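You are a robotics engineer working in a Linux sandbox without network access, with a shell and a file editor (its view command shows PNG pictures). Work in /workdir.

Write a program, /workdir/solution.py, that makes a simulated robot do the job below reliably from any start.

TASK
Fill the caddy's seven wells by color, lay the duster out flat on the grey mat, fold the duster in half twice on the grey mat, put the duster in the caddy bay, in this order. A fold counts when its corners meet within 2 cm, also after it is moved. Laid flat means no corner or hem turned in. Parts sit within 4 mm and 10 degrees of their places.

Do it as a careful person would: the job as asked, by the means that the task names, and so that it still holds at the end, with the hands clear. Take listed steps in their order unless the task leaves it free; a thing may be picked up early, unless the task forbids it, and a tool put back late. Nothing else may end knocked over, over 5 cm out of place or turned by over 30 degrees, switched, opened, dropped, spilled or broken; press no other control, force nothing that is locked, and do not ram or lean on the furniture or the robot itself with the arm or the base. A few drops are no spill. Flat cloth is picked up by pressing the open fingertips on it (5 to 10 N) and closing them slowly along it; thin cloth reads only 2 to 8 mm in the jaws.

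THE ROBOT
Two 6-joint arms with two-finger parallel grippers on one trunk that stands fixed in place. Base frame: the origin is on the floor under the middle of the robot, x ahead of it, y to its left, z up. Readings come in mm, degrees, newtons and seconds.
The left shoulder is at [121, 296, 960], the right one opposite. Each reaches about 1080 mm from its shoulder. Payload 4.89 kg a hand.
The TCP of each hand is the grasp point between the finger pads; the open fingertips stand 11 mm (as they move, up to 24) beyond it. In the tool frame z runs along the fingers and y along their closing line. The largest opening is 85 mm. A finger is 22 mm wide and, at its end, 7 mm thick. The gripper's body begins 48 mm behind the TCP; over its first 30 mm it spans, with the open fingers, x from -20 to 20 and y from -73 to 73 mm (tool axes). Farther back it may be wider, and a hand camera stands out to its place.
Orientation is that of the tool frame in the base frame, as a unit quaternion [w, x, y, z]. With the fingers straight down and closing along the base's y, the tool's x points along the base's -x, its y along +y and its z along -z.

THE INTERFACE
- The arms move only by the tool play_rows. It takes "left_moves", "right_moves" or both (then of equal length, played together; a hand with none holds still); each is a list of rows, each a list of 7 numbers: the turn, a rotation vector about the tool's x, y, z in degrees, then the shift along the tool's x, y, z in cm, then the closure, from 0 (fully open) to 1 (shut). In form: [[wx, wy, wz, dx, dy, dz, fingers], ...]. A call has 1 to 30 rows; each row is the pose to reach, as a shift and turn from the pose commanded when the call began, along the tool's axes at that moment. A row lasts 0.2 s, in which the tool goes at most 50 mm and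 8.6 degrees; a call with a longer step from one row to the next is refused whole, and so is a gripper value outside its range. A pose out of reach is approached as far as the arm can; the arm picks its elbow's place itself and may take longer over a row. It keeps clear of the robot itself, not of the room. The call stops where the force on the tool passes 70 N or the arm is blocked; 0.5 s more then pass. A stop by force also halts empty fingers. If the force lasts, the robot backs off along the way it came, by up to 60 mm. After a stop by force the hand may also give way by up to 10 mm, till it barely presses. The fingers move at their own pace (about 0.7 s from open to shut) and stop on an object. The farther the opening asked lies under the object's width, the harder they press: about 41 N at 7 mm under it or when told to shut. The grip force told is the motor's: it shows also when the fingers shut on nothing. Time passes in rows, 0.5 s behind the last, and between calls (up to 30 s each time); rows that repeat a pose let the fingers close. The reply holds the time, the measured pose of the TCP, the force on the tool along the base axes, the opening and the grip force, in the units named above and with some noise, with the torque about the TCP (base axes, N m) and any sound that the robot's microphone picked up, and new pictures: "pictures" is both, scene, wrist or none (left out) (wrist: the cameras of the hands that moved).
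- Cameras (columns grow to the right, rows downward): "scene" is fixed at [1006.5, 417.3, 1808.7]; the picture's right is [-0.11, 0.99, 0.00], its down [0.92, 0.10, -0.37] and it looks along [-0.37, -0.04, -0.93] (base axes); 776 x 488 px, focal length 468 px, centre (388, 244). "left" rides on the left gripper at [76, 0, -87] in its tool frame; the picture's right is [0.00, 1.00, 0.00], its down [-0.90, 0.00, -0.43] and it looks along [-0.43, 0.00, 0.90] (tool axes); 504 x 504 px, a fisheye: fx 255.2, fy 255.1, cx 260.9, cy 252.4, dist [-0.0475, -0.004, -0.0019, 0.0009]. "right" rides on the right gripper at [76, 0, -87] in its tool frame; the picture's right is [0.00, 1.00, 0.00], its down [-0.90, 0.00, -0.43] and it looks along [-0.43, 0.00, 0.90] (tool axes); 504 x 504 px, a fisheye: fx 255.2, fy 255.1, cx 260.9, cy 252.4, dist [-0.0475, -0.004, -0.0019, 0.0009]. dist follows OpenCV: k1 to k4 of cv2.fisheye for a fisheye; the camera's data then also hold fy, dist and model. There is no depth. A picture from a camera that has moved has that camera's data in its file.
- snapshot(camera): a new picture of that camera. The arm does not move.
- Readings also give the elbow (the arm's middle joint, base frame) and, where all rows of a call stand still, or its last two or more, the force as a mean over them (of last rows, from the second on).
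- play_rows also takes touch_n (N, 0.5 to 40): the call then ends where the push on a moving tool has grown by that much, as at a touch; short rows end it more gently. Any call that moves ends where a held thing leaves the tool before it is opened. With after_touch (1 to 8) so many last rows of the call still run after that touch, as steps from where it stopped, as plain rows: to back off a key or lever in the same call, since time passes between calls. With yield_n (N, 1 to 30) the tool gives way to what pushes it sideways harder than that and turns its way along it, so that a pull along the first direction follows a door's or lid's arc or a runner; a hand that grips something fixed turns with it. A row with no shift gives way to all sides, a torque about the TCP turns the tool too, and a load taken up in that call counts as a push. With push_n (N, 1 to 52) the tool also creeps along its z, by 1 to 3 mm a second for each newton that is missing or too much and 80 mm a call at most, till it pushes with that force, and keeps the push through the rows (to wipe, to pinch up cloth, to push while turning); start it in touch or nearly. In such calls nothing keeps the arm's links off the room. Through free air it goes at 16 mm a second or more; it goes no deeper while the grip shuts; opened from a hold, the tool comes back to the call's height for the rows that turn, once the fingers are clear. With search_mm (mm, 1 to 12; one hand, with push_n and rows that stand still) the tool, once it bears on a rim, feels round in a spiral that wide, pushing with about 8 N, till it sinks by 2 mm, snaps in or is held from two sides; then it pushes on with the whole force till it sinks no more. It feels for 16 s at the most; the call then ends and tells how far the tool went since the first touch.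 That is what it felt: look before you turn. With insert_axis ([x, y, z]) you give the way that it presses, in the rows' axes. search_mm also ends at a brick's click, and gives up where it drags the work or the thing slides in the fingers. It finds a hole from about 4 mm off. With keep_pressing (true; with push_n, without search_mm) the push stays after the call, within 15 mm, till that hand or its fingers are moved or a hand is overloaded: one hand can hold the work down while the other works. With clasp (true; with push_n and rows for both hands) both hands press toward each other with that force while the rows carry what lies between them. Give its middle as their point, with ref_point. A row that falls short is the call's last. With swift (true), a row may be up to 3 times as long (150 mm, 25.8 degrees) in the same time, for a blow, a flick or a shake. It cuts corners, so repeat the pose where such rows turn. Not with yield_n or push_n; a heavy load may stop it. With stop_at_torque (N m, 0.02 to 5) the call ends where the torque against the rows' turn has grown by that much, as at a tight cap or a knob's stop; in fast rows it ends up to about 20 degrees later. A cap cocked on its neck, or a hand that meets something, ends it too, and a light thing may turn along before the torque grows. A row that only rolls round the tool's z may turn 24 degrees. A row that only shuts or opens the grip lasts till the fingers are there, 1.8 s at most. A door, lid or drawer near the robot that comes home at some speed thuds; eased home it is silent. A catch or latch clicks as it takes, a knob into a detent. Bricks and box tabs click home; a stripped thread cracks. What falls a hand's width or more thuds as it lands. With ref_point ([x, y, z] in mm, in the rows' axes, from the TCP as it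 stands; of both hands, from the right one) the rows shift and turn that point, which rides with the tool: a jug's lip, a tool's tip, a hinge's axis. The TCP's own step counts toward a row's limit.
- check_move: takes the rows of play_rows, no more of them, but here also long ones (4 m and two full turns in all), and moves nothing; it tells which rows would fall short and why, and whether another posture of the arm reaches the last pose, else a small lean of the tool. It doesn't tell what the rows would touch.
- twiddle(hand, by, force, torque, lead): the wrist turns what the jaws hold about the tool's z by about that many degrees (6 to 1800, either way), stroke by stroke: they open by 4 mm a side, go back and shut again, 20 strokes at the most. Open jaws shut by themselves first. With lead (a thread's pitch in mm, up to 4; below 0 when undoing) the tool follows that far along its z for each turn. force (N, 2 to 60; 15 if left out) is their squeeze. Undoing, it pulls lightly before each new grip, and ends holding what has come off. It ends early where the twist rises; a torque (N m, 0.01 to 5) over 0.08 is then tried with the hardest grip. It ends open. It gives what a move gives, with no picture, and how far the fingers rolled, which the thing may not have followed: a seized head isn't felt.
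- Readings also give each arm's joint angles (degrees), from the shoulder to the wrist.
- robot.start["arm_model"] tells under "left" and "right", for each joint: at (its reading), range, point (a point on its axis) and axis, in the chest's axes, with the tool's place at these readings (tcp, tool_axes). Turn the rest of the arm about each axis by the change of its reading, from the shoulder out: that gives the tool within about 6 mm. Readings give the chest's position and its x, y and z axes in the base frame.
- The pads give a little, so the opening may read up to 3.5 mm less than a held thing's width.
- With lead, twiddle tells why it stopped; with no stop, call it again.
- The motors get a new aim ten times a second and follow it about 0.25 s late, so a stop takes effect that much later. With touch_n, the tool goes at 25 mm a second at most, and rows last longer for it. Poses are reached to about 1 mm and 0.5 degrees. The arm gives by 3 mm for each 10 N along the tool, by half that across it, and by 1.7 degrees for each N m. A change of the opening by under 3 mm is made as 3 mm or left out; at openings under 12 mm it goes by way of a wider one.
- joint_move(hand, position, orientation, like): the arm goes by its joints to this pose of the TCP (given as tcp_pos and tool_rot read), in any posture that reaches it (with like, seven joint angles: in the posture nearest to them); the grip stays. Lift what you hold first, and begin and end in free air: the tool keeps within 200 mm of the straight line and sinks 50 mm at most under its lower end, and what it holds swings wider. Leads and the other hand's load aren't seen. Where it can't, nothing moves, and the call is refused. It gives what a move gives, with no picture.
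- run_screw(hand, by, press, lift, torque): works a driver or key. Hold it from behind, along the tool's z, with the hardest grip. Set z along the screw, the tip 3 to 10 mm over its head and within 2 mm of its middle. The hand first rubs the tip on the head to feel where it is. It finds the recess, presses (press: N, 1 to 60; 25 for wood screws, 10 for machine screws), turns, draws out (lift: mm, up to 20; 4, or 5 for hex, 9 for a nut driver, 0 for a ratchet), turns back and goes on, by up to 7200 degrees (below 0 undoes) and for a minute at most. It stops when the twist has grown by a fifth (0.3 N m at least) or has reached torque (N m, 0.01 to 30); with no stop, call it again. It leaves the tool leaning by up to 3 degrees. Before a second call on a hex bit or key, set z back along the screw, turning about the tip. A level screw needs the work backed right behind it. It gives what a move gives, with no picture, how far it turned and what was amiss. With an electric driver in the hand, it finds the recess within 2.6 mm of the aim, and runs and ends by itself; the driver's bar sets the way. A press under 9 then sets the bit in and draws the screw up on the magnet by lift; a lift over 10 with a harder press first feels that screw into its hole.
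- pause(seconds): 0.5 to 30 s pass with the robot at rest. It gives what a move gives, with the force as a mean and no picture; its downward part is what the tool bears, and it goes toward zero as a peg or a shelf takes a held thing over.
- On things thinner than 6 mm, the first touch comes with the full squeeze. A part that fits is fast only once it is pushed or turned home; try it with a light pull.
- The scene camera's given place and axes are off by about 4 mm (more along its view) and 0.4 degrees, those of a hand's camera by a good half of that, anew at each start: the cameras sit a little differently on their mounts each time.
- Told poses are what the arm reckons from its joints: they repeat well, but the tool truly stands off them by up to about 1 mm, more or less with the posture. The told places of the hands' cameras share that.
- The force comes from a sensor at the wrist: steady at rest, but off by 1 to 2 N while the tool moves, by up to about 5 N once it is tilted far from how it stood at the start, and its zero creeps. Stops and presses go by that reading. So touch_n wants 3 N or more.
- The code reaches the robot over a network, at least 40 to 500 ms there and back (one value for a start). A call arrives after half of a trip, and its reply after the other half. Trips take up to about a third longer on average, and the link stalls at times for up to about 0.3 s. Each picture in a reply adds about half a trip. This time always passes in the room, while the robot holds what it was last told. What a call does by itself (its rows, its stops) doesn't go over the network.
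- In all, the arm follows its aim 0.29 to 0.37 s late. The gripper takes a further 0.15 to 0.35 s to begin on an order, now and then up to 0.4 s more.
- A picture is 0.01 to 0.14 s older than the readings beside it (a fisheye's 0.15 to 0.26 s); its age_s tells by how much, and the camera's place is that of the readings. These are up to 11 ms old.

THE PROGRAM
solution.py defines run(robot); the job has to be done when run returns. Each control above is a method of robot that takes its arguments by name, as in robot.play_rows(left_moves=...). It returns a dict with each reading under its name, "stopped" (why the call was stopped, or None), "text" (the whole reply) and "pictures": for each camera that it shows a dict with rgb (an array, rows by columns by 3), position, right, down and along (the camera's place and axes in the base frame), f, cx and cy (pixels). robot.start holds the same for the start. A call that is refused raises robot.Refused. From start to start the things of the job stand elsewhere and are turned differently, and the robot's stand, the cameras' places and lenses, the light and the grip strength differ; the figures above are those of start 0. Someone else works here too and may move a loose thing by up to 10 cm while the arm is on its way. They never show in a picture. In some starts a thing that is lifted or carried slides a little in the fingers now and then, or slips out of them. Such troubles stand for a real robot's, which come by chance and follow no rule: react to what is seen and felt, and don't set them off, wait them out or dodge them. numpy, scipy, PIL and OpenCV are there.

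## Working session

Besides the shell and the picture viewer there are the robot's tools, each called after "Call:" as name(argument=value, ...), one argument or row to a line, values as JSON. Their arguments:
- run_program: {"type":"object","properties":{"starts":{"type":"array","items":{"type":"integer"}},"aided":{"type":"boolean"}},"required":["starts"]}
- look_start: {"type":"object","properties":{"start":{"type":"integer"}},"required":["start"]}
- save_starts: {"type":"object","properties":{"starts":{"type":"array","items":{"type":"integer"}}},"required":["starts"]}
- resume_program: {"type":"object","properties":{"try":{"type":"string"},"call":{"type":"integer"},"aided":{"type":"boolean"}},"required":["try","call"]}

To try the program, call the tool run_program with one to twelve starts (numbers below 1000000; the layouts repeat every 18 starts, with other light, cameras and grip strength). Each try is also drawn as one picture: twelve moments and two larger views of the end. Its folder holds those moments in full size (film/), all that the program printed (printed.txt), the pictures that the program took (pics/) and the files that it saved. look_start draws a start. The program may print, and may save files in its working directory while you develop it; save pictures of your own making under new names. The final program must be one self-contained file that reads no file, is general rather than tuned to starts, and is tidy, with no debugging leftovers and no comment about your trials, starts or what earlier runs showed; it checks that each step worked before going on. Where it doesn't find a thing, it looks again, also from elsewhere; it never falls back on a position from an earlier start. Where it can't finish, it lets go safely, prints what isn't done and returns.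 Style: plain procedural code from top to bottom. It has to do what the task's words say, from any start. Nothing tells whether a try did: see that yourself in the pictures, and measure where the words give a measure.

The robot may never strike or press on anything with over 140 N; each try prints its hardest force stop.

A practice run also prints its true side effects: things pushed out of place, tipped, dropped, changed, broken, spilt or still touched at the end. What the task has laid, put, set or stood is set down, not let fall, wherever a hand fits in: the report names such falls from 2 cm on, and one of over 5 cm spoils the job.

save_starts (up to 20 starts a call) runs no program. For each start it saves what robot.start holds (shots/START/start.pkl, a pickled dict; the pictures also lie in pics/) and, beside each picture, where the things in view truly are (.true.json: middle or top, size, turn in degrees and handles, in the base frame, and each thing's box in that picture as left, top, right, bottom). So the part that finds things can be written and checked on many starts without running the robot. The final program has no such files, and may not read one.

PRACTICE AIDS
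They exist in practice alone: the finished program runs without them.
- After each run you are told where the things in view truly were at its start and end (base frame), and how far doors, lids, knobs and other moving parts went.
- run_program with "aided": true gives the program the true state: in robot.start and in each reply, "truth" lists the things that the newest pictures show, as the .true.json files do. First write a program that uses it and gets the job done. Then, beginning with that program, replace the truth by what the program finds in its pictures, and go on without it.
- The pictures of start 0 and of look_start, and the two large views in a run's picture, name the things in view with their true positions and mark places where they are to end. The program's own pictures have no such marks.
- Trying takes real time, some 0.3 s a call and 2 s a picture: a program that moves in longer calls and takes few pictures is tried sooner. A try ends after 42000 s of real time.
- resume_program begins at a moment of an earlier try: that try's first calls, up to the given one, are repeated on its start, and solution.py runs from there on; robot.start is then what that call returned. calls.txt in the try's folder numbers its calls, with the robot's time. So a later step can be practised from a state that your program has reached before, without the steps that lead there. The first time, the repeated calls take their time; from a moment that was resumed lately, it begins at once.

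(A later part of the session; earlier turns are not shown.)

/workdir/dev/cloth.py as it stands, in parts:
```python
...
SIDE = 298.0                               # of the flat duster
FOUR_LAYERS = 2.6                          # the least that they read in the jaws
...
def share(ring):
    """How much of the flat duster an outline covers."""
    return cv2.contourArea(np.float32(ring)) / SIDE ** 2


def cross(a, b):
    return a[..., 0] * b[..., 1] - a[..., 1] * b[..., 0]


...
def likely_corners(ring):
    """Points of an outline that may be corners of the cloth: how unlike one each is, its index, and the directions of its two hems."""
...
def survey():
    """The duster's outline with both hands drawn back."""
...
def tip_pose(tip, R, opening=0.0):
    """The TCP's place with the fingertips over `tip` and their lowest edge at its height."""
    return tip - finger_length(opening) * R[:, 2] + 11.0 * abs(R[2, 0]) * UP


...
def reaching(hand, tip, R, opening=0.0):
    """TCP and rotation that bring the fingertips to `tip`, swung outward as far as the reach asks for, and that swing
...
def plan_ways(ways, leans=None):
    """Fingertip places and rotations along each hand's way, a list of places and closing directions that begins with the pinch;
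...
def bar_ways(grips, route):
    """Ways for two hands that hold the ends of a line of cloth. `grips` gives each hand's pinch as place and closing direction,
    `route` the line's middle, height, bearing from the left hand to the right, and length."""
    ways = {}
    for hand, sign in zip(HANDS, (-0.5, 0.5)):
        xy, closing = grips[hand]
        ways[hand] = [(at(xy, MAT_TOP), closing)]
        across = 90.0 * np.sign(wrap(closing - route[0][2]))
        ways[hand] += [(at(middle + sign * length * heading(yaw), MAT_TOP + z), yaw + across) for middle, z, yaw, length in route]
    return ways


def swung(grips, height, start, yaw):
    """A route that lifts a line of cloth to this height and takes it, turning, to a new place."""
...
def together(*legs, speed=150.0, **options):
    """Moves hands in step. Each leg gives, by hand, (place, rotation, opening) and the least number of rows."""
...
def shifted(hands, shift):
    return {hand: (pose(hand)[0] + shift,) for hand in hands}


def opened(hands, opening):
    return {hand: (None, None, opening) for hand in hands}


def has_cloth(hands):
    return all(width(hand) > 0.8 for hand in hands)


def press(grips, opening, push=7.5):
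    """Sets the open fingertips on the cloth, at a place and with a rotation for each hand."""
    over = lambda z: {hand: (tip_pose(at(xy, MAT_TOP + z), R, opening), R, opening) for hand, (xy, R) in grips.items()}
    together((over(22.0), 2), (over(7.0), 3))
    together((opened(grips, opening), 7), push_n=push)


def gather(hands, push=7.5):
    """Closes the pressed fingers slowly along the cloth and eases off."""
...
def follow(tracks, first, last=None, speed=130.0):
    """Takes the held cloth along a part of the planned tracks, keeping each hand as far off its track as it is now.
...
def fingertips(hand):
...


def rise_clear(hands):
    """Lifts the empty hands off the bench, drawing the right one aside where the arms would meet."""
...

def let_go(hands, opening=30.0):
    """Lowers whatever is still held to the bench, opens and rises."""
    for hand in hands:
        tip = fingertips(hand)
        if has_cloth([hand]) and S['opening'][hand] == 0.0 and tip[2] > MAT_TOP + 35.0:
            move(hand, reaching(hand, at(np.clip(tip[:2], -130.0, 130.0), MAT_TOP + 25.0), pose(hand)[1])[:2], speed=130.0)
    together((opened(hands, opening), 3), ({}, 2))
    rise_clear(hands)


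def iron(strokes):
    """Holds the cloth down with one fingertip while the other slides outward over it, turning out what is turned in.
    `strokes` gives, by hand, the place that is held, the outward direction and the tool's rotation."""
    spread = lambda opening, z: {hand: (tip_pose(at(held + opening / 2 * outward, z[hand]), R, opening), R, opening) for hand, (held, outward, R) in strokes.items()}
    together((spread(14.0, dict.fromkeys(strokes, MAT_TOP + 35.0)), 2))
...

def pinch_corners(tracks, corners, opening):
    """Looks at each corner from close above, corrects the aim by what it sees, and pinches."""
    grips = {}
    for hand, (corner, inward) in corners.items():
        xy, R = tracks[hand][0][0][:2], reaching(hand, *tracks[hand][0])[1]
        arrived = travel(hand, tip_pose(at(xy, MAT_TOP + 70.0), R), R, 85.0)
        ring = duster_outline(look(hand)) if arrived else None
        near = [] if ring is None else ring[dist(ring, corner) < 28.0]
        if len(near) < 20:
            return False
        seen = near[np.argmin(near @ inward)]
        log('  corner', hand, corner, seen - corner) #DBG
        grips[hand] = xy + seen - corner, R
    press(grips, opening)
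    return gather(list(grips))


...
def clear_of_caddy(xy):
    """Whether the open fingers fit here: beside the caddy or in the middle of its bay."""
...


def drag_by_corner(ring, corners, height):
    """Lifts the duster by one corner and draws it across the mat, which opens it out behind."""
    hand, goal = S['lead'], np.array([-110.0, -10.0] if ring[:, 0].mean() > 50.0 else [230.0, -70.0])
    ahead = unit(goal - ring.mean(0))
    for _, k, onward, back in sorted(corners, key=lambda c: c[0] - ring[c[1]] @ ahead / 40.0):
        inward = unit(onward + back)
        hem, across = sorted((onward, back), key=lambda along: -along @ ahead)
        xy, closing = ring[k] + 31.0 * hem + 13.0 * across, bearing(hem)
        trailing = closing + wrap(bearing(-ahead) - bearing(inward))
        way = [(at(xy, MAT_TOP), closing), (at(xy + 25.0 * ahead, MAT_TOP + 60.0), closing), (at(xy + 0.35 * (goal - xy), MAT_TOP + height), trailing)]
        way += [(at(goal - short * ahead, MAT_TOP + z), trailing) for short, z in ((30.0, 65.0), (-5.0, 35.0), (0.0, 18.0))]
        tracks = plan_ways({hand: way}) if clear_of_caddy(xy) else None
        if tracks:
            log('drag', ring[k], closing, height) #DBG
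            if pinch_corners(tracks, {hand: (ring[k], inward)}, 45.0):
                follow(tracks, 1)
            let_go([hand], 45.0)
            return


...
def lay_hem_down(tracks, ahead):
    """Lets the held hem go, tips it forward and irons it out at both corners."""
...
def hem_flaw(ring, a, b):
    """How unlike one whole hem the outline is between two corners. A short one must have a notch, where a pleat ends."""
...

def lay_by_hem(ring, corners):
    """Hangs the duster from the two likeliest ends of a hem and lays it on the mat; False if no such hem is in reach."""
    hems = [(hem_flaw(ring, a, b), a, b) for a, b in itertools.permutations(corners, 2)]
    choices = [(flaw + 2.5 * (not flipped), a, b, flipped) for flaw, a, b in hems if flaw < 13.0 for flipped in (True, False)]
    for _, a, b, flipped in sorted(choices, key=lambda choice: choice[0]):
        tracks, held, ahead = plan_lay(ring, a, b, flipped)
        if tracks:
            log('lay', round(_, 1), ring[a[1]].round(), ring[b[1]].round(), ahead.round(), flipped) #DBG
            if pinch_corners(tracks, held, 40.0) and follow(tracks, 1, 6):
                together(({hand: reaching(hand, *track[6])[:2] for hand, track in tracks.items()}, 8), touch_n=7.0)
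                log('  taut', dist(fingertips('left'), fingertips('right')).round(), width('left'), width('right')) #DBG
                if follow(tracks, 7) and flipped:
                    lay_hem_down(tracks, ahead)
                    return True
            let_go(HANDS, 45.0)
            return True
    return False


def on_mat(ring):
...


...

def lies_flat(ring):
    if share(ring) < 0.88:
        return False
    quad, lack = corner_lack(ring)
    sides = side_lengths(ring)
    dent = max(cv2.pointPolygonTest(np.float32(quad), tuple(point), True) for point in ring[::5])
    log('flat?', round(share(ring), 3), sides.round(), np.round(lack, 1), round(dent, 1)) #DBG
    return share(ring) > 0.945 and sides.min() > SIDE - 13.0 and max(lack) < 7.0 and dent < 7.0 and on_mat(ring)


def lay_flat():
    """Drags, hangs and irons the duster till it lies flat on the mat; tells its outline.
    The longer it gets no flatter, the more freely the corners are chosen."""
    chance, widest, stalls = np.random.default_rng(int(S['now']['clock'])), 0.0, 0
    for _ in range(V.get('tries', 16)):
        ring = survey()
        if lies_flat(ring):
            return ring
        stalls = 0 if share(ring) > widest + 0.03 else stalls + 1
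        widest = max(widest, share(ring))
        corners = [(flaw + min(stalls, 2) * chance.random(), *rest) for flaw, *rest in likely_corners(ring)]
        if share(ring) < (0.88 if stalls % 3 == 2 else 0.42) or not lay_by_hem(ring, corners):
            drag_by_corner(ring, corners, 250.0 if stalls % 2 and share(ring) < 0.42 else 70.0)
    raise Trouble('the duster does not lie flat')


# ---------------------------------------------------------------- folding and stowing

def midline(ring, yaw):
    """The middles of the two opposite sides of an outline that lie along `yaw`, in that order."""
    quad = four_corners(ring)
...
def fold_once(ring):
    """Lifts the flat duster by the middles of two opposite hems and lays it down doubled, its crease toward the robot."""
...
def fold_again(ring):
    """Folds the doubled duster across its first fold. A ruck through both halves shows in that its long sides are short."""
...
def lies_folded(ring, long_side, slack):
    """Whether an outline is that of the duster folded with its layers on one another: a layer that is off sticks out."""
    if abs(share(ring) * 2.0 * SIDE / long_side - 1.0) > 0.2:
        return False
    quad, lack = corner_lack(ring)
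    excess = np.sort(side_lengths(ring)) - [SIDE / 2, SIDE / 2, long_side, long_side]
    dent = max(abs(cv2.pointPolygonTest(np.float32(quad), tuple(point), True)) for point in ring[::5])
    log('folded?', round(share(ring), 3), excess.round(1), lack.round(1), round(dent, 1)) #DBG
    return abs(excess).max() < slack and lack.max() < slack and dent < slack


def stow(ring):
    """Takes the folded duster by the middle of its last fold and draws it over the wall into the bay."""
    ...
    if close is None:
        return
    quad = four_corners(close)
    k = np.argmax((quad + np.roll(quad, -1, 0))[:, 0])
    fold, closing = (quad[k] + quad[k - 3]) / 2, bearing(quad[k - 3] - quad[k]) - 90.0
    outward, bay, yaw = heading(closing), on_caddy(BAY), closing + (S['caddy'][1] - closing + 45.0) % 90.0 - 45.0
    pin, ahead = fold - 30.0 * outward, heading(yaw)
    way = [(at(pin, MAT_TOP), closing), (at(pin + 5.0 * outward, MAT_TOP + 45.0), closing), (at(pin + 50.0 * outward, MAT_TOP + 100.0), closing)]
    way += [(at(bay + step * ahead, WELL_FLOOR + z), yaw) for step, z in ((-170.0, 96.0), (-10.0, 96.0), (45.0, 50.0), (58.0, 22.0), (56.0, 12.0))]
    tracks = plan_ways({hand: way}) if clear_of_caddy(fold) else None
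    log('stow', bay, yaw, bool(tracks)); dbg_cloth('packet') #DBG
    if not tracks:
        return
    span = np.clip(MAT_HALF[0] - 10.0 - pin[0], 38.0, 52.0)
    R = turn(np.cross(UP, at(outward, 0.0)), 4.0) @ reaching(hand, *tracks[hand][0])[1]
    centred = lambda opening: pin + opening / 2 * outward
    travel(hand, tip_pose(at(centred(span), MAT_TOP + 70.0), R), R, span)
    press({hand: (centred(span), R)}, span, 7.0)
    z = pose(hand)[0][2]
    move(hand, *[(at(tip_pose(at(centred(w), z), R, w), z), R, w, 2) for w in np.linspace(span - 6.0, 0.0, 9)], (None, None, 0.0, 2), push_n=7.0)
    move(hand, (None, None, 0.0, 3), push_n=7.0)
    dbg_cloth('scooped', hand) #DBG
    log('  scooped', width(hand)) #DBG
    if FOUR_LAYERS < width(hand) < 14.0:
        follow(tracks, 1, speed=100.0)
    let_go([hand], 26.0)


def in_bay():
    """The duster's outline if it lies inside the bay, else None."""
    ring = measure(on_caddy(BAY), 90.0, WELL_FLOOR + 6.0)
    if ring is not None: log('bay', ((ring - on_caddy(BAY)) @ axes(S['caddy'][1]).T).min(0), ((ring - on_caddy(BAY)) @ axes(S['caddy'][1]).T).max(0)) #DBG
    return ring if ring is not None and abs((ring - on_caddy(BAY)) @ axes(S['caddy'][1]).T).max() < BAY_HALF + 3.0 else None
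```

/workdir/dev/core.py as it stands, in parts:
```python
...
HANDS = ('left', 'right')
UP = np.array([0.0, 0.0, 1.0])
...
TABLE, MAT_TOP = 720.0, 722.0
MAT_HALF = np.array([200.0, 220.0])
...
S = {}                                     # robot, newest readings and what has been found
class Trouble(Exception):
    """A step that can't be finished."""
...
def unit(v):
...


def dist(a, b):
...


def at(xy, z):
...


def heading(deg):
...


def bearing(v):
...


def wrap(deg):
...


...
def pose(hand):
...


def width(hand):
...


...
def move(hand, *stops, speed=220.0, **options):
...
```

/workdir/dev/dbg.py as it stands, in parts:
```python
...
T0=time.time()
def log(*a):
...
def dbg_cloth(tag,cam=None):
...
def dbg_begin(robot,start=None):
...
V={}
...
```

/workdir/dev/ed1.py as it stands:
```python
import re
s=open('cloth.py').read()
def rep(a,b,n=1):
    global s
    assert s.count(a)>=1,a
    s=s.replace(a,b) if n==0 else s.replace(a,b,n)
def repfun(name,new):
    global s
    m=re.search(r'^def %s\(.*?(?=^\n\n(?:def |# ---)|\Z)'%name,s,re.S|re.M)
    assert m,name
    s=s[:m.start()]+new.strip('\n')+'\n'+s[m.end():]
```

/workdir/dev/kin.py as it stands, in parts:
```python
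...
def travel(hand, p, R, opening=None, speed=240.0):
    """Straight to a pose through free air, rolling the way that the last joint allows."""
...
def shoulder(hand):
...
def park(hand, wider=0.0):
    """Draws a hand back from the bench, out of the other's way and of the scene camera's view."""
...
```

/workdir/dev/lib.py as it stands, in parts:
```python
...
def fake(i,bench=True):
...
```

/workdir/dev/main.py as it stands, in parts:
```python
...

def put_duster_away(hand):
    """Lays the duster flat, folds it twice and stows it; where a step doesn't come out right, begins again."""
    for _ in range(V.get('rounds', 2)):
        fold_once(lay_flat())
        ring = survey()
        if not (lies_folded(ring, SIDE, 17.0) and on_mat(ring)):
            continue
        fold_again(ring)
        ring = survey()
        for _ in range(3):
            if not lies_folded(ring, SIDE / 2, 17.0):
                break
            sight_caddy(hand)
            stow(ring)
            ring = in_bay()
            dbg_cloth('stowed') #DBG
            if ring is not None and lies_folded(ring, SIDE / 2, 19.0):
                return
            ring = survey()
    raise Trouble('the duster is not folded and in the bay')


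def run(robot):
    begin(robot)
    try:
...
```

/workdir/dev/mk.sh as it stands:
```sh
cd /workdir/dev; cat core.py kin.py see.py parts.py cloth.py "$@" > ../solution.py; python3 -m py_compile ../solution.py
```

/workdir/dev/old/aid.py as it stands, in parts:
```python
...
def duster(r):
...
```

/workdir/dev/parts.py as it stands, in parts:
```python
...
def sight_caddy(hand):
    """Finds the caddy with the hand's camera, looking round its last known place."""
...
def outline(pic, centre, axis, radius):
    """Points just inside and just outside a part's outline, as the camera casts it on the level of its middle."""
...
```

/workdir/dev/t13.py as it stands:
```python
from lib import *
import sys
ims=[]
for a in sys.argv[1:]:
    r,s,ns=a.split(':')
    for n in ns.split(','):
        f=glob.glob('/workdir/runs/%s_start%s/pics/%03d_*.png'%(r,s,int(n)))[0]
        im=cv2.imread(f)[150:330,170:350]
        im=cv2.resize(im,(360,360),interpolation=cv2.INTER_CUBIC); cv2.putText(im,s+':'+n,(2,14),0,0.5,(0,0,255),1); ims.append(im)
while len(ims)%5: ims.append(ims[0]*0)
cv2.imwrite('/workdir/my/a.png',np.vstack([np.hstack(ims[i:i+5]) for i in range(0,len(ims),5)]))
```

```bash
cd /workdir/runs/104_start107; ls | head; awk '$0 ~ /^(18[4-9]|19[0-2])/' calls.txt | cut -c1-220; grep -h taut ../10[0-4]_start*/log.txt | awk '{print $3}' | sort -n | uniq -c | tr '\n' ';'; grep -h "taut.* 0\.[0-9]" ../09[0-9]_start*/log.txt ../10[0-4]_start*/log.txt | head; cd /workdir/dev; python3 t13.py 104:107:179,182,183,180,181 2>/dev/null || ls /workdir/runs/104_start107/pics | grep png | awk -F_ '$1>170 && $1<200'
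```

```text
calls.txt
film
film.png
log.txt
pics
printed.txt
solution.py
184 406.2 s play_rows
185 408.6 s play_rows
186 413.1 s play_rows
187 414.9 s play_rows
188 417.9 s play_rows
189 420.7 s play_rows
190 422.4 s play_rows
191 423.8 s play_rows
192 429.9 s play_rows
      1 193.0;      1 207.0;      1 222.0;      1 223.0;      2 240.0;      1 241.0;      1 249.0;      1 250.0;      1 251.0;      1 254.0;      2 255.0;      3 257.0;      1 258.0;      6 259.0;     15 260.0;     29 261.0;     37 262.0;      4 263.0; 249   taut 225.0 [ 0.3  0.4 -0.1] [-0.1  1.  -0.2] 2.9 1.9
 443   taut 263.0 [-0.21 -1.34 -0.3 ] [-0.21  0.78  1.3 ] 1.6 1.3
 584   taut 261.0 [-0.35 -0.92 -1.1 ] [-0.21  0.64  0.9 ] 2.1 2.1
 834   taut 261.0 [-0.78  0.21 -0.8 ] [-0.35  0.64  1.9 ] 2.1 1.6
 941   taut 260.0 [ 0.71 -4.24 -0.4 ] [-1.07  4.31  0.7 ] 2.9 2.3
1014   taut 263.0 [-0.14 -0.57 -1.5 ] [-0.14  0.28  0.6 ] 2.1 2.1
1169   taut 261.0 [-0.14 -0.71 -0.4 ] [-0.71  0.56  1.1 ] 1.6 1.6
1282   taut 261.0 [ 0.29 -2.4  -1.  ] [-0.92  2.33  1.2 ] 1.6 2.1
1348   taut 261.0 [-0.14 -3.96 -0.6 ] [-0.78  2.62  0.9 ] 7.5 2.1
1453   taut 259.0 [ 1.07 -7.28  0.  ] [-1.14  6.5   0.6 ] 1.6 2.3
176_scene.png
179_left.png
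182_right.png
199_scene.png
```

```bash
cd /workdir/dev; cat > e.py <<'EOF'
exec(open('ed1.py').read())
repfun('let_go','''
def let_go(hands, opening=30.0):
    """Lays down whatever still hangs from the hands, opens and rises."""
    laden = [hand for hand in hands if S['opening'][hand] == 0.0 and has_cloth([hand]) and fingertips(hand)[2] > MAT_TOP + 50.0]
    if len(laden) == 1:
        hand, tip = laden[0], fingertips(laden[0])
        park(HANDS[hand == 'left'])
        move(hand, reaching(hand, at([-90.0 if tip[0] > 40.0 else 170.0, -120.0], MAT_TOP + 20.0), pose(hand)[1])[:2], speed=130.0)
    elif laden:
        together((shifted(laden, (MAT_TOP + 25.0 - min(fingertips(hand)[2] for hand in laden)) * UP), 1), speed=130.0)
    hands = laden or hands
    together((opened(hands, opening), 3), ({}, 2))
    rise_clear(hands)
''')
rep('''def pinch_corners(''','''def level_spot(xy, R, opening, inward):
    """The nearest place inward where both fingertips stand on one side of the mat's edge."""
    for spot in xy + np.arange(0.0, 45.0, 3.0)[:, None] * inward:
        first, second = ((abs(spot + side * (opening / 2 + 3.0) * R[:2, 1]) < MAT_HALF).all() for side in (-1.0, 1.0))
        if first == second:
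            return spot
    return xy


def pinch_corners(''')
rep("grips[hand] = xy + seen - corner, R","grips[hand] = level_spot(xy + seen - corner, R, opening, inward), R")
repfun('drag_by_corner','''
def tip_grips(ring, toward):
    """Pinches at the likely corners of an outline, those farthest along `toward` first: the corner with its inward direction,
    and the pinch's place with its closing direction."""
    grips = []
    for _, k, onward, back in sorted(likely_corners(ring), key=lambda c: c[0] - ring[c[1]] @ toward):
        hem, across = sorted((onward, back), key=lambda along: -along @ toward)
        grips.append(((ring[k], unit(onward + back)), (ring[k] + 31.0 * hem + 13.0 * across, bearing(hem))))
    return [grip for grip in grips if clear_of_caddy(grip[1][0])]


def drag_by_corner(grips, goal, ahead, stops):
    """Takes the duster by the first corner in reach and draws it along `ahead` to the goal.
    `stops` are places on the way, as their distances before the goal and their heights."""
    hand = S['lead']
    for held, (xy, closing) in grips:
        trailing = closing + wrap(bearing(-ahead) - bearing(held[1]))
        way = [(at(xy, MAT_TOP), closing), (at(xy + 25.0 * ahead, MAT_TOP + 60.0), closing)]
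        way += [(at(goal - short * ahead, MAT_TOP + z), trailing) for short, z in (*stops, (30.0, 65.0), (-5.0, 35.0), (0.0, 18.0))]
        tracks = plan_ways({hand: way})
        if tracks:
            log('drag', held[0], round(closing), stops[0]) #DBG
            if pinch_corners(tracks, {hand: held}, 45.0):
                follow(tracks, 1)
            let_go([hand], 45.0)
            return


def drag_onto_mat(ring):
    """Draws the duster low across the mat by one corner, which opens it out behind."""
    goal = np.array([-140.0, -10.0])
    ahead = unit(goal - ring.mean(0))
    drag_by_corner(tip_grips(ring, ahead / 40.0), goal, ahead, [(0.65 * dist(ring, goal).min(), 70.0)])


def plan_lay(grips, side, span, reach, height):
    """Tracks that hang the duster between the hands, stretch it to `span` and lay it down on the mat to one side,
    with the hands ending `reach` beyond the mat's middle; and the way that it is drawn."""
    yaw, centre = lay_frame()
    ahead = heading(yaw + 90.0 * side)
    end = centre + reach * ahead
    route = swung(grips, height, end - (height - 20.0) * ahead, yaw)
    stops = (height - 20.0, height), (height - 45.0, height - 50.0), (80.0, 80.0), (10.0, 25.0), (0.0, 12.0)
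    route += [(end - back * ahead, z, route[-1][2], span) for back, z in stops]
    return all(clear_of_caddy(xy) for xy, _ in grips.values()) and plan_ways(bar_ways(grips, route)), ahead


def hang_and_lay(tracks, held, opening):
    """Pinches two corners, hangs the duster taut between them and lays it down; tells whether it is still held."""
    if not (pinch_corners(tracks, held, opening) and follow(tracks, 1, 6)):
        return False
    together(({hand: reaching(hand, *track[6])[:2] for hand, track in tracks.items()}, 8), touch_n=6.0)
    log('  taut', dist(fingertips('left'), fingertips('right')).round(), width('left'), width('right')) #DBG
    return has_cloth(HANDS) and follow(tracks, 7)


def open_out(ring):
    """Opens a bunched duster. Hung from any point, its lowest one is a corner; hung from that, the opposite corner is lowest.
    Stretched between those two, it falls into a triangle, whose short sides are hems."""
    ahead, toward = heading(-15.0), heading(-15.0) / 100.0
    for _ in range(3):
        drag_by_corner(tip_grips(ring, toward), np.array([255.0, -130.0]), ahead, [(360.0, 250.0), (380.0, 425.0), (365.0, 370.0)])
        ring, toward = survey(), -ahead / 10.0
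        log('# rope', round(np.ptp(ring @ ahead))) #DBG
        if np.ptp(ring @ ahead) > 365.0:
            break
    for ends in itertools.product(tip_grips(ring, -ahead / 10.0)[:2], tip_grips(ring, ahead / 10.0)[:2]):
        held, grips = ({hand: end[k] for hand, end in zip(HANDS, ends)} for k in (0, 1))
        tracks, _ = plan_lay(grips, -1, 375.0, 85.0, 240.0)
        if tracks:
            log('# stretch') #DBG
            hang_and_lay(tracks, held, 45.0)
            let_go(HANDS, 45.0)
            break
    ring = survey()
    lay_by_hem(ring, likely_corners(ring))
''')
m=list(re.finditer(r'^def plan_lay\(ring.*?(?=^def lay_hem_down)',s,re.S|re.M))[0]
s=s[:m.start()]+s[m.end():]
rep('''def plan_lay(grips''','''def lay_frame():
    """The bearing from the left hand to the right at which both reach well, and the place for the flat duster."""
    return (-80.0, np.array([14.0, -30.0])) if S['oblique'] else (0.0, np.array([0.0, -42.0]))


def plan_lay(grips''')
repfun('lay_by_hem','''
def hem_grip(corner, along, other):
    """Place and closing direction of a pinch across the hem that leaves a corner by `along`; at a narrow corner it is farther along."""
    inward = heading(bearing(along) + 90.0 * np.sign(cross(along, other)))
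    narrow = np.clip((other @ along - 0.35) / 0.35, 0.0, 1.0)
    return corner + (16.0 + 30.0 * narrow) * along + (30.0 - 9.0 * narrow) * inward, bearing(inward)


def lay_by_hem(ring, corners):
    """Hangs the duster from the two likeliest ends of a hem and lays it on the mat; False if no such hem is in reach.
    Where it can be, it is flipped: drawn over itself, so that the held hem comes to lie on top and can be ironed out."""
    hems = [(hem_flaw(ring, a, b), a, b) for a, b in itertools.permutations(corners, 2)]
    choices = [(flaw + 2.5 * (not flipped), a, b, flipped) for flaw, a, b in hems if flaw < 14.0 for flipped in (True, False)]
    for _, a, b, flipped in sorted(choices, key=lambda choice: choice[0]):
        order = 1 if (ring[b[1]] - ring[a[1]]) @ heading(lay_frame()[0]) > 0.0 else -1
        ends = dict(zip(HANDS, [(ring[a[1]], a[2], a[3]), (ring[b[1]], b[3], b[2])][::order]))
        tracks, ahead = plan_lay({hand: hem_grip(*end) for hand, end in ends.items()}, order if flipped else -order, SIDE - 36.0, SIDE / 2 - 55.0, 290.0)
        if tracks:
            log('lay', round(_, 1), ring[a[1]].round(), ring[b[1]].round(), ahead.round(), flipped) #DBG
            if hang_and_lay(tracks, {hand: (corner, unit(along + other)) for hand, (corner, along, other) in ends.items()}, 40.0) and flipped:
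                lay_hem_down(tracks, ahead)
            else:
                let_go(HANDS, 45.0)
            return True
    return False
''')
rep("def lies_flat(ring):","def lies_flat(ring, slack):")
rep("return share(ring) > 0.945 and sides.min() > SIDE - 13.0 and max(lack) < 7.0 and dent < 7.0 and on_mat(ring)",
    "return share(ring) > 0.985 - slack / 250.0 and max(SIDE - 5.0 - sides.min(), lack.max(), dent) < slack and on_mat(ring)")
repfun('lay_flat','''
def lay_flat():
    """Drags, hangs and irons the duster till it lies flat on the mat; tells its outline. Each pinch leaves a mark in the cloth,
    which is allowed for. The longer it gets no flatter, the more freely the corners are chosen."""
    chance, widest, stalls, slack = np.random.default_rng(int(S['now']['clock'])), 0.0, 0, 10.0
    for _ in range(V.get('tries', 14)):
        ring = survey()
        if lies_flat(ring, slack):
            return ring
        slack = min(slack + 2.5 * (share(ring) > 0.92), 20.0)
        stalls = 0 if share(ring) > widest + 0.03 else stalls + 1
        widest = max(widest, share(ring))
        corners = [(flaw + min(stalls, 2) * chance.random(), *rest) for flaw, *rest in likely_corners(ring)]
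        if ring[:, 0].mean() > MAT_HALF[0]:
            drag_onto_mat(ring)
        elif share(ring) < (0.7 if stalls % 4 == 3 else 0.42) or not lay_by_hem(ring, corners):
            open_out(ring)
            widest = 0.0
    raise Trouble('the duster does not lie flat')
''')
rep("if FOUR_LAYERS < width(hand) < 14.0:","if 1.5 < width(hand) < 14.0:")
rep("(45.0, 50.0), (58.0, 22.0), (56.0, 12.0)","(41.0, 50.0), (53.0, 22.0), (51.0, 12.0)")
rep("BAY_HALF + 3.0","BAY_HALF + 10.0")
rep("return abs(excess).max() < slack and lack.max() < slack and dent < slack","return max(excess.max() - 4.0, -excess.min() - 8.0, lack.max(), dent + 2.0) < slack")
open('cloth.py','w').write(s)
s=open('main.py').read()
repfun('put_duster_away','''
def put_duster_away(hand):
    """Lays the duster flat, folds it twice and stows it; where a step doesn't come out right, begins again."""
    for slack in (14.0, 16.0, 18.0, 18.0, 18.0)[:V.get('rounds', 3)]:
        fold_once(lay_flat())
        ring = survey()
        if not (lies_folded(ring, SIDE, slack - 1.0) and on_mat(ring)):
            if abs(share(ring) - 0.52) < 0.08:
                lay_by_hem(ring, [corner for corner in likely_corners(ring) if ring[corner[1], 1] > ring[:, 1].mean()])
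            continue
        fold_again(ring)
        ring = survey()
        for _ in range(3):
            if not lies_folded(ring, SIDE / 2, slack + 1.0):
                break
            sight_caddy(hand)
            stow(ring)
            ring = in_bay()
            dbg_cloth('stowed') #DBG
            if ring is not None and lies_folded(ring, SIDE / 2, slack + 4.0):
                return
            ring = survey()
    raise Trouble('the duster is not folded and in the bay')
''')
open('main.py','w').write(s)
EOF
python3 e.py; cat > e11.py <<'EOF'

def mess():
    ring = survey(); hand = S['lead']
    for k in range(2):
        xy = ring.mean(0) if k else ring.mean(0) + [-25.0, 0.0]
        tracks = plan_ways({hand: [(at(xy, MAT_TOP), 90.0), (at(xy, MAT_TOP + 200), 90.0), (at([60, -60], MAT_TOP + 330), 90.0), (at([60, -60], MAT_TOP + 40), 90.0)]})
        R = reaching(hand, *tracks[hand][0])[1]
        travel(hand, tip_pose(at(xy, MAT_TOP + 80.0), R), R, 45.0); press({hand: (xy, R)}, 45.0); gather([hand]); follow(tracks, 1); let_go([hand], 45.0)
        ring = survey()
def run(robot):
    dbg_begin(robot)
    try:
        mess(); log('WELLS'); V['tries'] = 5
        lay_flat()
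    except Trouble as t: log('TROUBLE',t)
    survey()
    log('END',time.time()-T0)
EOF
sh mk.sh dbg.py e11.py; grep -n "^def " cloth.py | awk '{print $2}' | cut -d'(' -f1 | tr '\n' ' '
```

```text
yellowness disc duster_outline share cross stretch line_through meeting four_corners side_lengths likely_corners hem_at survey measure tip_pose arm_gap reaching splayed plan_ways bar_ways swung together shifted opened has_cloth press gather follow fingertips rise_clear let_go iron level_spot pinch_corners clear_of_caddy tip_grips drag_by_corner drag_onto_mat lay_frame plan_lay hang_and_lay open_out lay_hem_down hem_flaw hem_grip lay_by_hem on_mat corner_lack lies_flat lay_flat midline plan_fold measured fold_once slide_top raise_ruck hang_by_ruck fold_again lies_folded stow in_bay 
```

```bash
cd /workdir/dev; cat > t16.py <<'EOF'
from lib import *
for s in (0,1,6,9):
    fake(s); S['oblique']=dist(shoulder('right'),(0,0))>1000; S['lead']='left' if S['oblique'] else 'right'; S['caddy']=np.array([508.,42.]),0.
    ahead=heading(-15.); goal=np.array([255.,-130.]); res=[]
    for xy in ([-110,-30],[60,-60],[150,-150],[0,60]):
      for closing in (-15,30,-60,90):
        xy=np.array(xy,float); inward=heading(closing+20)
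        trailing = closing + wrap(bearing(-ahead) - bearing(inward))
        way = [(at(xy, MAT_TOP), closing), (at(xy + 25.0 * ahead, MAT_TOP + 60.0), closing)]
        way += [(at(goal - short * ahead, MAT_TOP + z), trailing) for short, z in ((360.0, 250.0), (380.0, 425.0), (365.0, 370.0), (30.0, 65.0), (-5.0, 35.0), (0.0, 18.0))]
        res.append(int(bool(plan_ways({S['lead']:way}))))
    r2=[]
    for c1 in (-15,20,-50):
      for c2 in (165,130,200):
        r2.append(int(bool(plan_lay({'left':(np.array([-100.,-35.]),c1),'right':(np.array([240.,-125.]),c2)},-1,375.,85.,240.)[0])))
    print(s,res,r2)
EOF
python3 t16.py
```

```text
0 [0, 1, 0, 1, 0, 1, 0, 1, 1, 1, 0, 1, 0, 1, 0, 1] [0, 1, 1, 0, 1, 1, 0, 1, 1]
1 [0, 1, 0, 1, 1, 1, 0, 1, 1, 1, 0, 1, 0, 1, 0, 1] [1, 1, 1, 1, 1, 1, 1, 1, 1]
6 [0, 1, 0, 1, 1, 1, 0, 1, 1, 1, 0, 1, 0, 1, 0, 1] [1, 1, 1, 1, 1, 1, 1, 1, 1]
9 [0, 1, 0, 1, 1, 1, 0, 1, 1, 1, 0, 1, 0, 1, 0, 1] [1, 1, 1, 1, 1, 1, 1, 1, 1]
```

```bash
cd /workdir/dev; cat > e.py <<'EOF'
exec(open('ed1.py').read())
rep('''    for held, (xy, closing) in grips:
        trailing = closing + wrap(bearing(-ahead) - bearing(held[1]))
''','''    for (held, (xy, closing)), turning in itertools.product(grips, (1.0, 0.5, 0.0)):
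        trailing = closing + turning * wrap(bearing(-ahead) - bearing(held[1]))
''')
rep("across = 90.0 * np.sign(wrap(closing - route[0][2]))","across = 90.0 * round(wrap(closing - route[0][2]) / 90.0)")
open('cloth.py','w').write(s)
EOF
python3 e.py; python3 t16.py | cut -c50-; sh mk.sh dbg.py e11.py
```

```text
] [1, 1, 1, 1, 1, 1, 1, 1, 1]
] [1, 1, 1, 1, 1, 1, 1, 1, 1]
] [1, 1, 1, 1, 1, 1, 1, 1, 1]
] [1, 1, 1, 1, 1, 1, 1, 1, 1]
```

Call:
run_program(
  starts=[0,1,5,6,9,13],
  aided=true,
)

```text
start 0: the program ran to its end; ended at 686 s after 266 calls; force stops 0; side effects: none; picture: runs/105_start0/film.png
truly, at the start (base frame, mm): paint pot middle [902.0, 544.0, 746.0], turned -174.0 degrees; paint pot middle [1018.0, 430.0, 746.0], turned 88.0 degrees; paint pot middle [834.0, 450.0, 746.0], turned -53.0 degrees; wax stick middle [976.0, 555.0, 745.0], turned -111.0 degrees; wax stick middle [899.0, 426.0, 745.0], turned 79.0 degrees; wax stick middle [957.0, 597.0, 745.0], turned 116.0 degrees; wax stick middle [907.0, 341.0, 745.0], turned 9.0 degrees; duster middle [750.0, 270.0, 736.0], its own corners [[678.0, 295.0, 721.0], [650.0, 208.0, 721.0], [849.0, 327.0, 722.0], [785.0, 398.0, 722.0]], 35% lying open; grey mat top [582.0, 547.0, 722.0], turned -45.0 degrees; caddy bay top [862.0, 108.0, 726.0], turned -45.0 degrees
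truly, at the end (base frame, mm): paint pot middle [902.0, 544.0, 746.0], turned -174.0 degrees; paint pot middle [1018.0, 430.0, 746.0], turned 88.0 degrees; paint pot middle [834.0, 450.0, 746.0], turned -53.0 degrees; wax stick middle [976.0, 555.0, 745.0], turned -111.0 degrees; wax stick middle [899.0, 426.0, 745.0], turned 79.0 degrees; wax stick middle [957.0, 597.0, 745.0], turned 116.0 degrees; wax stick middle [907.0, 341.0, 745.0], turned 9.0 degrees; duster middle [553.0, 561.0, 724.0], its own corners [[359.0, 501.0, 731.0], [607.0, 373.0, 732.0], [749.0, 627.0, 723.0], [489.0, 738.0, 742.0]], 95% lying open; grey mat top [582.0, 547.0, 722.0], turned -45.0 degrees; caddy bay top [862.0, 108.0, 726.0], turned -45.0 degrees; folded work shorts middle [71.0, 1007.0, 744.0], turned -44.0 degrees; folded work shorts middle [63.0, 1006.0, 728.0], turned -46.0 degrees; work shorts middle [310.0, 776.0, 746.0], its own corners (two of the hem, then the upper outer ends) [[384.0, 811.0, 721.0], [265.0, 680.0, 721.0], [314.0, 787.0, 741.0], [342.0, 773.0, 748.0]], the middle of its top edge [389.0, 798.0, 744.0], 21% lying open

start 1: the program ran to its end; ended at 732 s after 280 calls; force stops 0; side effects: none; picture: runs/105_start1/film.png
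truly, at the start (base frame, mm): paint pot middle [1038.0, -258.0, 746.0], turned 143.0 degrees; paint pot middle [924.0, -332.0, 746.0], turned -59.0 degrees; paint pot middle [851.0, -309.0, 746.0], turned 107.0 degrees; wax stick middle [900.0, -214.0, 745.0], turned -147.0 degrees; wax stick middle [949.0, -224.0, 745.0], turned -159.0 degrees; wax stick middle [1002.0, -322.0, 745.0], turned 23.0 degrees; wax stick middle [954.0, -394.0, 745.0], turned -109.0 degrees; duster middle [661.0, -273.0, 737.0], its own corners [[633.0, -238.0, 721.0], [553.0, -273.0, 721.0], [793.0, -291.0, 721.0], [759.0, -189.0, 722.0]], 32% lying open; grey mat top [798.0, 25.0, 722.0], turned -90.0 degrees; caddy bay top [686.0, -483.0, 726.0], turned -90.0 degrees
truly, at the end (base frame, mm): paint pot middle [1038.0, -258.0, 746.0], turned 143.0 degrees; paint pot middle [924.0, -332.0, 746.0], turned -59.0 degrees; paint pot middle [851.0, -309.0, 746.0], turned 107.0 degrees; wax stick middle [900.0, -214.0, 745.0], turned -147.0 degrees; wax stick middle [949.0, -224.0, 745.0], turned -159.0 degrees; wax stick middle [1002.0, -322.0, 745.0], turned 23.0 degrees; wax stick middle [954.0, -394.0, 745.0], turned -109.0 degrees; duster middle [770.0, 39.0, 724.0], its own corners [[633.0, 185.0, 723.0], [918.0, 175.0, 737.0], [908.0, -114.0, 724.0], [634.0, -94.0, 730.0]], 96% lying open; grey mat top [798.0, 25.0, 722.0], turned -90.0 degrees; caddy bay top [686.0, -483.0, 726.0], turned -90.0 degrees; touch-up caddy middle [748.0, -483.0, 738.0], turned -90.0 degrees

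start 5: the program ran to its end; ended at 571 s after 195 calls; force stops 0; side effects: none; picture: runs/105_start5/film.png
truly, at the start (base frame, mm): paint pot middle [936.0, 420.0, 746.0], turned 73.0 degrees; paint pot middle [863.0, 346.0, 746.0], turned -86.0 degrees; paint pot middle [847.0, 468.0, 746.0], turned -79.0 degrees; wax stick middle [1041.0, 483.0, 745.0], turned 9.0 degrees; wax stick middle [928.0, 497.0, 745.0], turned 20.0 degrees; wax stick middle [898.0, 585.0, 745.0], turned -138.0 degrees; wax stick middle [793.0, 375.0, 745.0], turned -44.0 degrees; duster middle [707.0, 240.0, 736.0], its own corners [[630.0, 251.0, 721.0], [630.0, 160.0, 721.0], [795.0, 315.0, 721.0], [693.0, 367.0, 722.0]], 36% lying open; grey mat top [582.0, 547.0, 722.0], turned -45.0 degrees; caddy bay top [862.0, 108.0, 726.0], turned -45.0 degrees; work shorts middle [310.0, 776.0, 746.0], its own corners (two of the hem, then the upper outer ends) [[384.0, 811.0, 721.0], [265.0, 680.0, 721.0], [314.0, 787.0, 741.0], [342.0, 773.0, 748.0]], the middle of its top edge [389.0, 799.0, 744.0], 21% lying open; touch-up caddy middle [906.0, 152.0, 738.0], turned -45.0 degrees
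truly, at the end (base frame, mm): paint pot middle [936.0, 420.0, 746.0], turned 73.0 degrees; paint pot middle [863.0, 346.0, 746.0], turned -86.0 degrees; paint pot middle [847.0, 468.0, 746.0], turned -79.0 degrees; wax stick middle [1041.0, 483.0, 745.0], turned 9.0 degrees; wax stick middle [928.0, 497.0, 745.0], turned 20.0 degrees; wax stick middle [898.0, 585.0, 745.0], turned -138.0 degrees; wax stick middle [793.0, 375.0, 745.0], turned -44.0 degrees; duster middle [559.0, 533.0, 724.0], its own corners [[759.0, 597.0, 723.0], [496.0, 706.0, 736.0], [360.0, 486.0, 723.0], [616.0, 339.0, 723.0]], 96% lying open; grey mat top [582.0, 547.0, 722.0], turned -45.0 degrees; caddy bay top [862.0, 108.0, 726.0], turned -45.0 degrees; folded work shorts middle [71.0, 1007.0, 744.0], turned -44.0 degrees; folded work shorts middle [63.0, 1006.0, 728.0], turned -46.0 degrees; work shorts middle [310.0, 776.0, 746.0], its own corners (two of the hem, then the upper outer ends) [[384.0, 811.0, 721.0], [265.0, 680.0, 721.0], [314.0, 787.0, 741.0], [342.0, 773.0, 748.0]], the middle of its top edge [389.0, 799.0, 744.0], 21% lying open

start 6: the program ran to its end; ended at 467 s after 178 calls; force stops 0; side effects: none; picture: runs/105_start6/film.png
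truly, at the start (base frame, mm): paint pot middle [918.0, -287.0, 746.0], turned 0.0 degrees; paint pot middle [859.0, -245.0, 746.0], turned -91.0 degrees; paint pot middle [976.0, -399.0, 746.0], turned 124.0 degrees; wax stick middle [851.0, -353.0, 745.0], turned -121.0 degrees; wax stick middle [915.0, -385.0, 745.0], turned 36.0 degrees; wax stick middle [990.0, -343.0, 745.0], turned 77.0 degrees; wax stick middle [832.0, -303.0, 745.0], turned -73.0 degrees; duster middle [671.0, -317.0, 735.0], its own corners [[634.0, -251.0, 721.0], [564.0, -301.0, 721.0], [776.0, -351.0, 721.0], [789.0, -227.0, 722.0]], 37% lying open; grey mat top [798.0, -25.0, 722.0], turned -90.0 degrees; caddy bay top [686.0, -533.0, 726.0], turned -90.0 degrees; touch-up caddy middle [748.0, -533.0, 738.0], turned -90.0 degrees; work shorts middle [768.0, 330.0, 746.0], its own corners (two of the hem, then the upper outer ends) [[845.0, 302.0, 721.0], [668.0, 294.0, 721.0], [779.0, 334.0, 741.0], [789.0, 305.0, 748.0]], the middle of its top edge [840.0, 289.0, 744.0], 21% lying open
truly, at the end (base frame, mm): paint pot middle [918.0, -287.0, 746.0], turned 0.0 degrees; paint pot middle [859.0, -245.0, 746.0], turned -91.0 degrees; paint pot middle [976.0, -399.0, 746.0], turned 124.0 degrees; wax stick middle [851.0, -353.0, 745.0], turned -121.0 degrees; wax stick middle [915.0, -385.0, 745.0], turned 36.0 degrees; wax stick middle [990.0, -343.0, 745.0], turned 77.0 degrees; wax stick middle [832.0, -303.0, 745.0], turned -73.0 degrees; duster middle [758.0, -29.0, 724.0], its own corners [[612.0, 117.0, 723.0], [605.0, -170.0, 724.0], [901.0, -181.0, 726.0], [898.0, 106.0, 731.0]], 99% lying open; grey mat top [798.0, -25.0, 722.0], turned -90.0 degrees; caddy bay top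 [686.0, -533.0, 726.0], turned -90.0 degrees

start 9: the program ran to its end; ended at 454 s after 162 calls; force stops 0; side effects: none; picture: runs/105_start9/film.png
truly, at the start (base frame, mm): paint pot middle [837.0, -380.0, 746.0], turned 84.0 degrees; paint pot middle [1025.0, -562.0, 746.0], turned 155.0 degrees; paint pot middle [904.0, -407.0, 746.0], turned 91.0 degrees; wax stick middle [984.0, -450.0, 745.0], turned -4.0 degrees; wax stick middle [886.0, -360.0, 745.0], turned -100.0 degrees; wax stick middle [1026.0, -389.0, 745.0], turned -118.0 degrees; wax stick middle [878.0, -458.0, 745.0], turned -95.0 degrees; duster middle [693.0, -421.0, 735.0], its own corners [[646.0, -349.0, 721.0], [598.0, -427.0, 720.0], [822.0, -448.0, 721.0], [801.0, -345.0, 722.0]], 34% lying open; grey mat top [798.0, -125.0, 722.0], turned -90.0 degrees; caddy bay top [686.0, -633.0, 726.0], turned -90.0 degrees; touch-up caddy middle [748.0, -633.0, 738.0], turned -90.0 degrees; work shorts middle [768.0, 230.0, 746.0], its own corners (two of the hem, then the upper outer ends) [[845.0, 202.0, 721.0], [668.0, 194.0, 721.0], [779.0, 234.0, 741.0], [789.0, 205.0, 748.0]], the middle of its top edge [840.0, 189.0, 744.0], 21% lying open
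truly, at the end (base frame, mm): paint pot middle [837.0, -380.0, 746.0], turned 84.0 degrees; paint pot middle [1025.0, -562.0, 746.0], turned 155.0 degrees; paint pot middle [904.0, -407.0, 746.0], turned 91.0 degrees; wax stick middle [984.0, -450.0, 745.0], turned -4.0 degrees; wax stick middle [886.0, -360.0, 745.0], turned -100.0 degrees; wax stick middle [1026.0, -389.0, 745.0], turned -118.0 degrees; wax stick middle [878.0, -458.0, 745.0], turned -95.0 degrees; duster middle [753.0, -124.0, 724.0], its own corners [[895.0, -270.0, 728.0], [607.0, -265.0, 726.0], [604.0, 18.0, 730.0], [883.0, 11.0, 728.0]], 93% lying open; grey mat top [798.0, -125.0, 722.0], turned -90.0 degrees; caddy bay top [686.0, -633.0, 726.0], turned -90.0 degrees

start 13: the program ran to its end; ended at 659 s after 234 calls; force stops 0; side effects: none; picture: runs/105_start13/film.png
truly, at the start (base frame, mm): paint pot middle [918.0, 485.0, 746.0], turned 63.0 degrees; paint pot middle [1021.0, 385.0, 746.0], turned 161.0 degrees; paint pot middle [913.0, 379.0, 746.0], turned 136.0 degrees; wax stick middle [815.0, 363.0, 745.0], turned -50.0 degrees; wax stick middle [863.0, 449.0, 745.0], turned 92.0 degrees; wax stick middle [769.0, 385.0, 745.0], turned -51.0 degrees; wax stick middle [809.0, 424.0, 745.0], turned -178.0 degrees; duster middle [693.0, 235.0, 735.0], its own corners [[622.0, 258.0, 721.0], [614.0, 168.0, 720.0], [805.0, 282.0, 722.0], [725.0, 358.0, 722.0]], 35% lying open; grey mat top [582.0, 547.0, 722.0], turned -45.0 degrees; caddy bay top [862.0, 108.0, 726.0], turned -45.0 degrees
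truly, at the end (base frame, mm): paint pot middle [918.0, 485.0, 746.0], turned 63.0 degrees; paint pot middle [1021.0, 385.0, 746.0], turned 161.0 degrees; paint pot middle [913.0, 379.0, 746.0], turned 136.0 degrees; wax stick middle [815.0, 363.0, 745.0], turned -50.0 degrees; wax stick middle [863.0, 449.0, 745.0], turned 92.0 degrees; wax stick middle [769.0, 385.0, 745.0], turned -51.0 degrees; wax stick middle [809.0, 424.0, 745.0], turned -178.0 degrees; duster middle [559.0, 424.0, 732.0], its own corners [[704.0, 349.0, 734.0], [658.0, 462.0, 726.0], [417.0, 528.0, 760.0], [582.0, 346.0, 757.0]], 36% lying open; grey mat top [582.0, 547.0, 722.0], turned -45.0 degrees; caddy bay top [862.0, 108.0, 726.0], turned -45.0 degrees; folded work shorts middle [71.0, 1007.0, 744.0], turned -44.0 degrees; folded work shorts middle [63.0, 1006.0, 728.0], turned -46.0 degrees; work shorts middle [310.0, 776.0, 746.0], its own corners (two of the hem, then the upper outer ends) [[384.0, 811.0, 721.0], [265.0, 680.0, 721.0], [314.0, 787.0, 741.0], [342.0, 773.0, 748.0]], the middle of its top edge [389.0, 798.0, 744.0], 21% lying open
```

```bash
cd /workdir/dev; python3 st.py 105; python3 sv.py 14 128 105:0 105:1 105:5 105:6 105:9 105:13
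```

```text
0 D 20 d 28 # rope 233 d 31 # rope 340 d 27 # rope 296 # stretch 38 L9.0 37 d 35 # rope 378 # stretch 45 L9.4 SHORT 94(9) L5.9n 91(11) L4.4 97(20) L7.1 TROUBLE 95
1 H 19 d 33 # rope 291 d 28 # rope 290 d SHORT 29 # rope 287 # stretch 34 L8.6 43 d 29 # rope 327 d 33 # rope 291 d 28 # rope 297 # stretch 42 L7.4 75 L3.3 94(15) L5.1 92(25) L5.1 TROUBLE 96
5 D 20/p67 d 25/p63 # rope 194 d 42 # rope 284 d 48 # rope 369 48 L8.8 63 L4.8 96(10) L4.4 93(13) L6.2 96(6) 96
6 H 17 d 29 # rope 232 d 34 # rope 289 d 33 # rope 302 # stretch 58 L3.7 75 L4.0 98(11) L1.9 99(11) 99
9 H 19 d 28 # rope 255 d 51 # rope 371 # stretch 44 L7.1 65 L2.7 95(17) L1.7 93(11) 93
13 D 22 d 41 # rope 324 d 43 # rope 309 d 38 # rope 326 # stretch SHORT LOST SHORT SHORT 38 L8.6 44 L11.8 66 L5.9 79 L5.6 76 L4.9 TROUBLE 36
84
```

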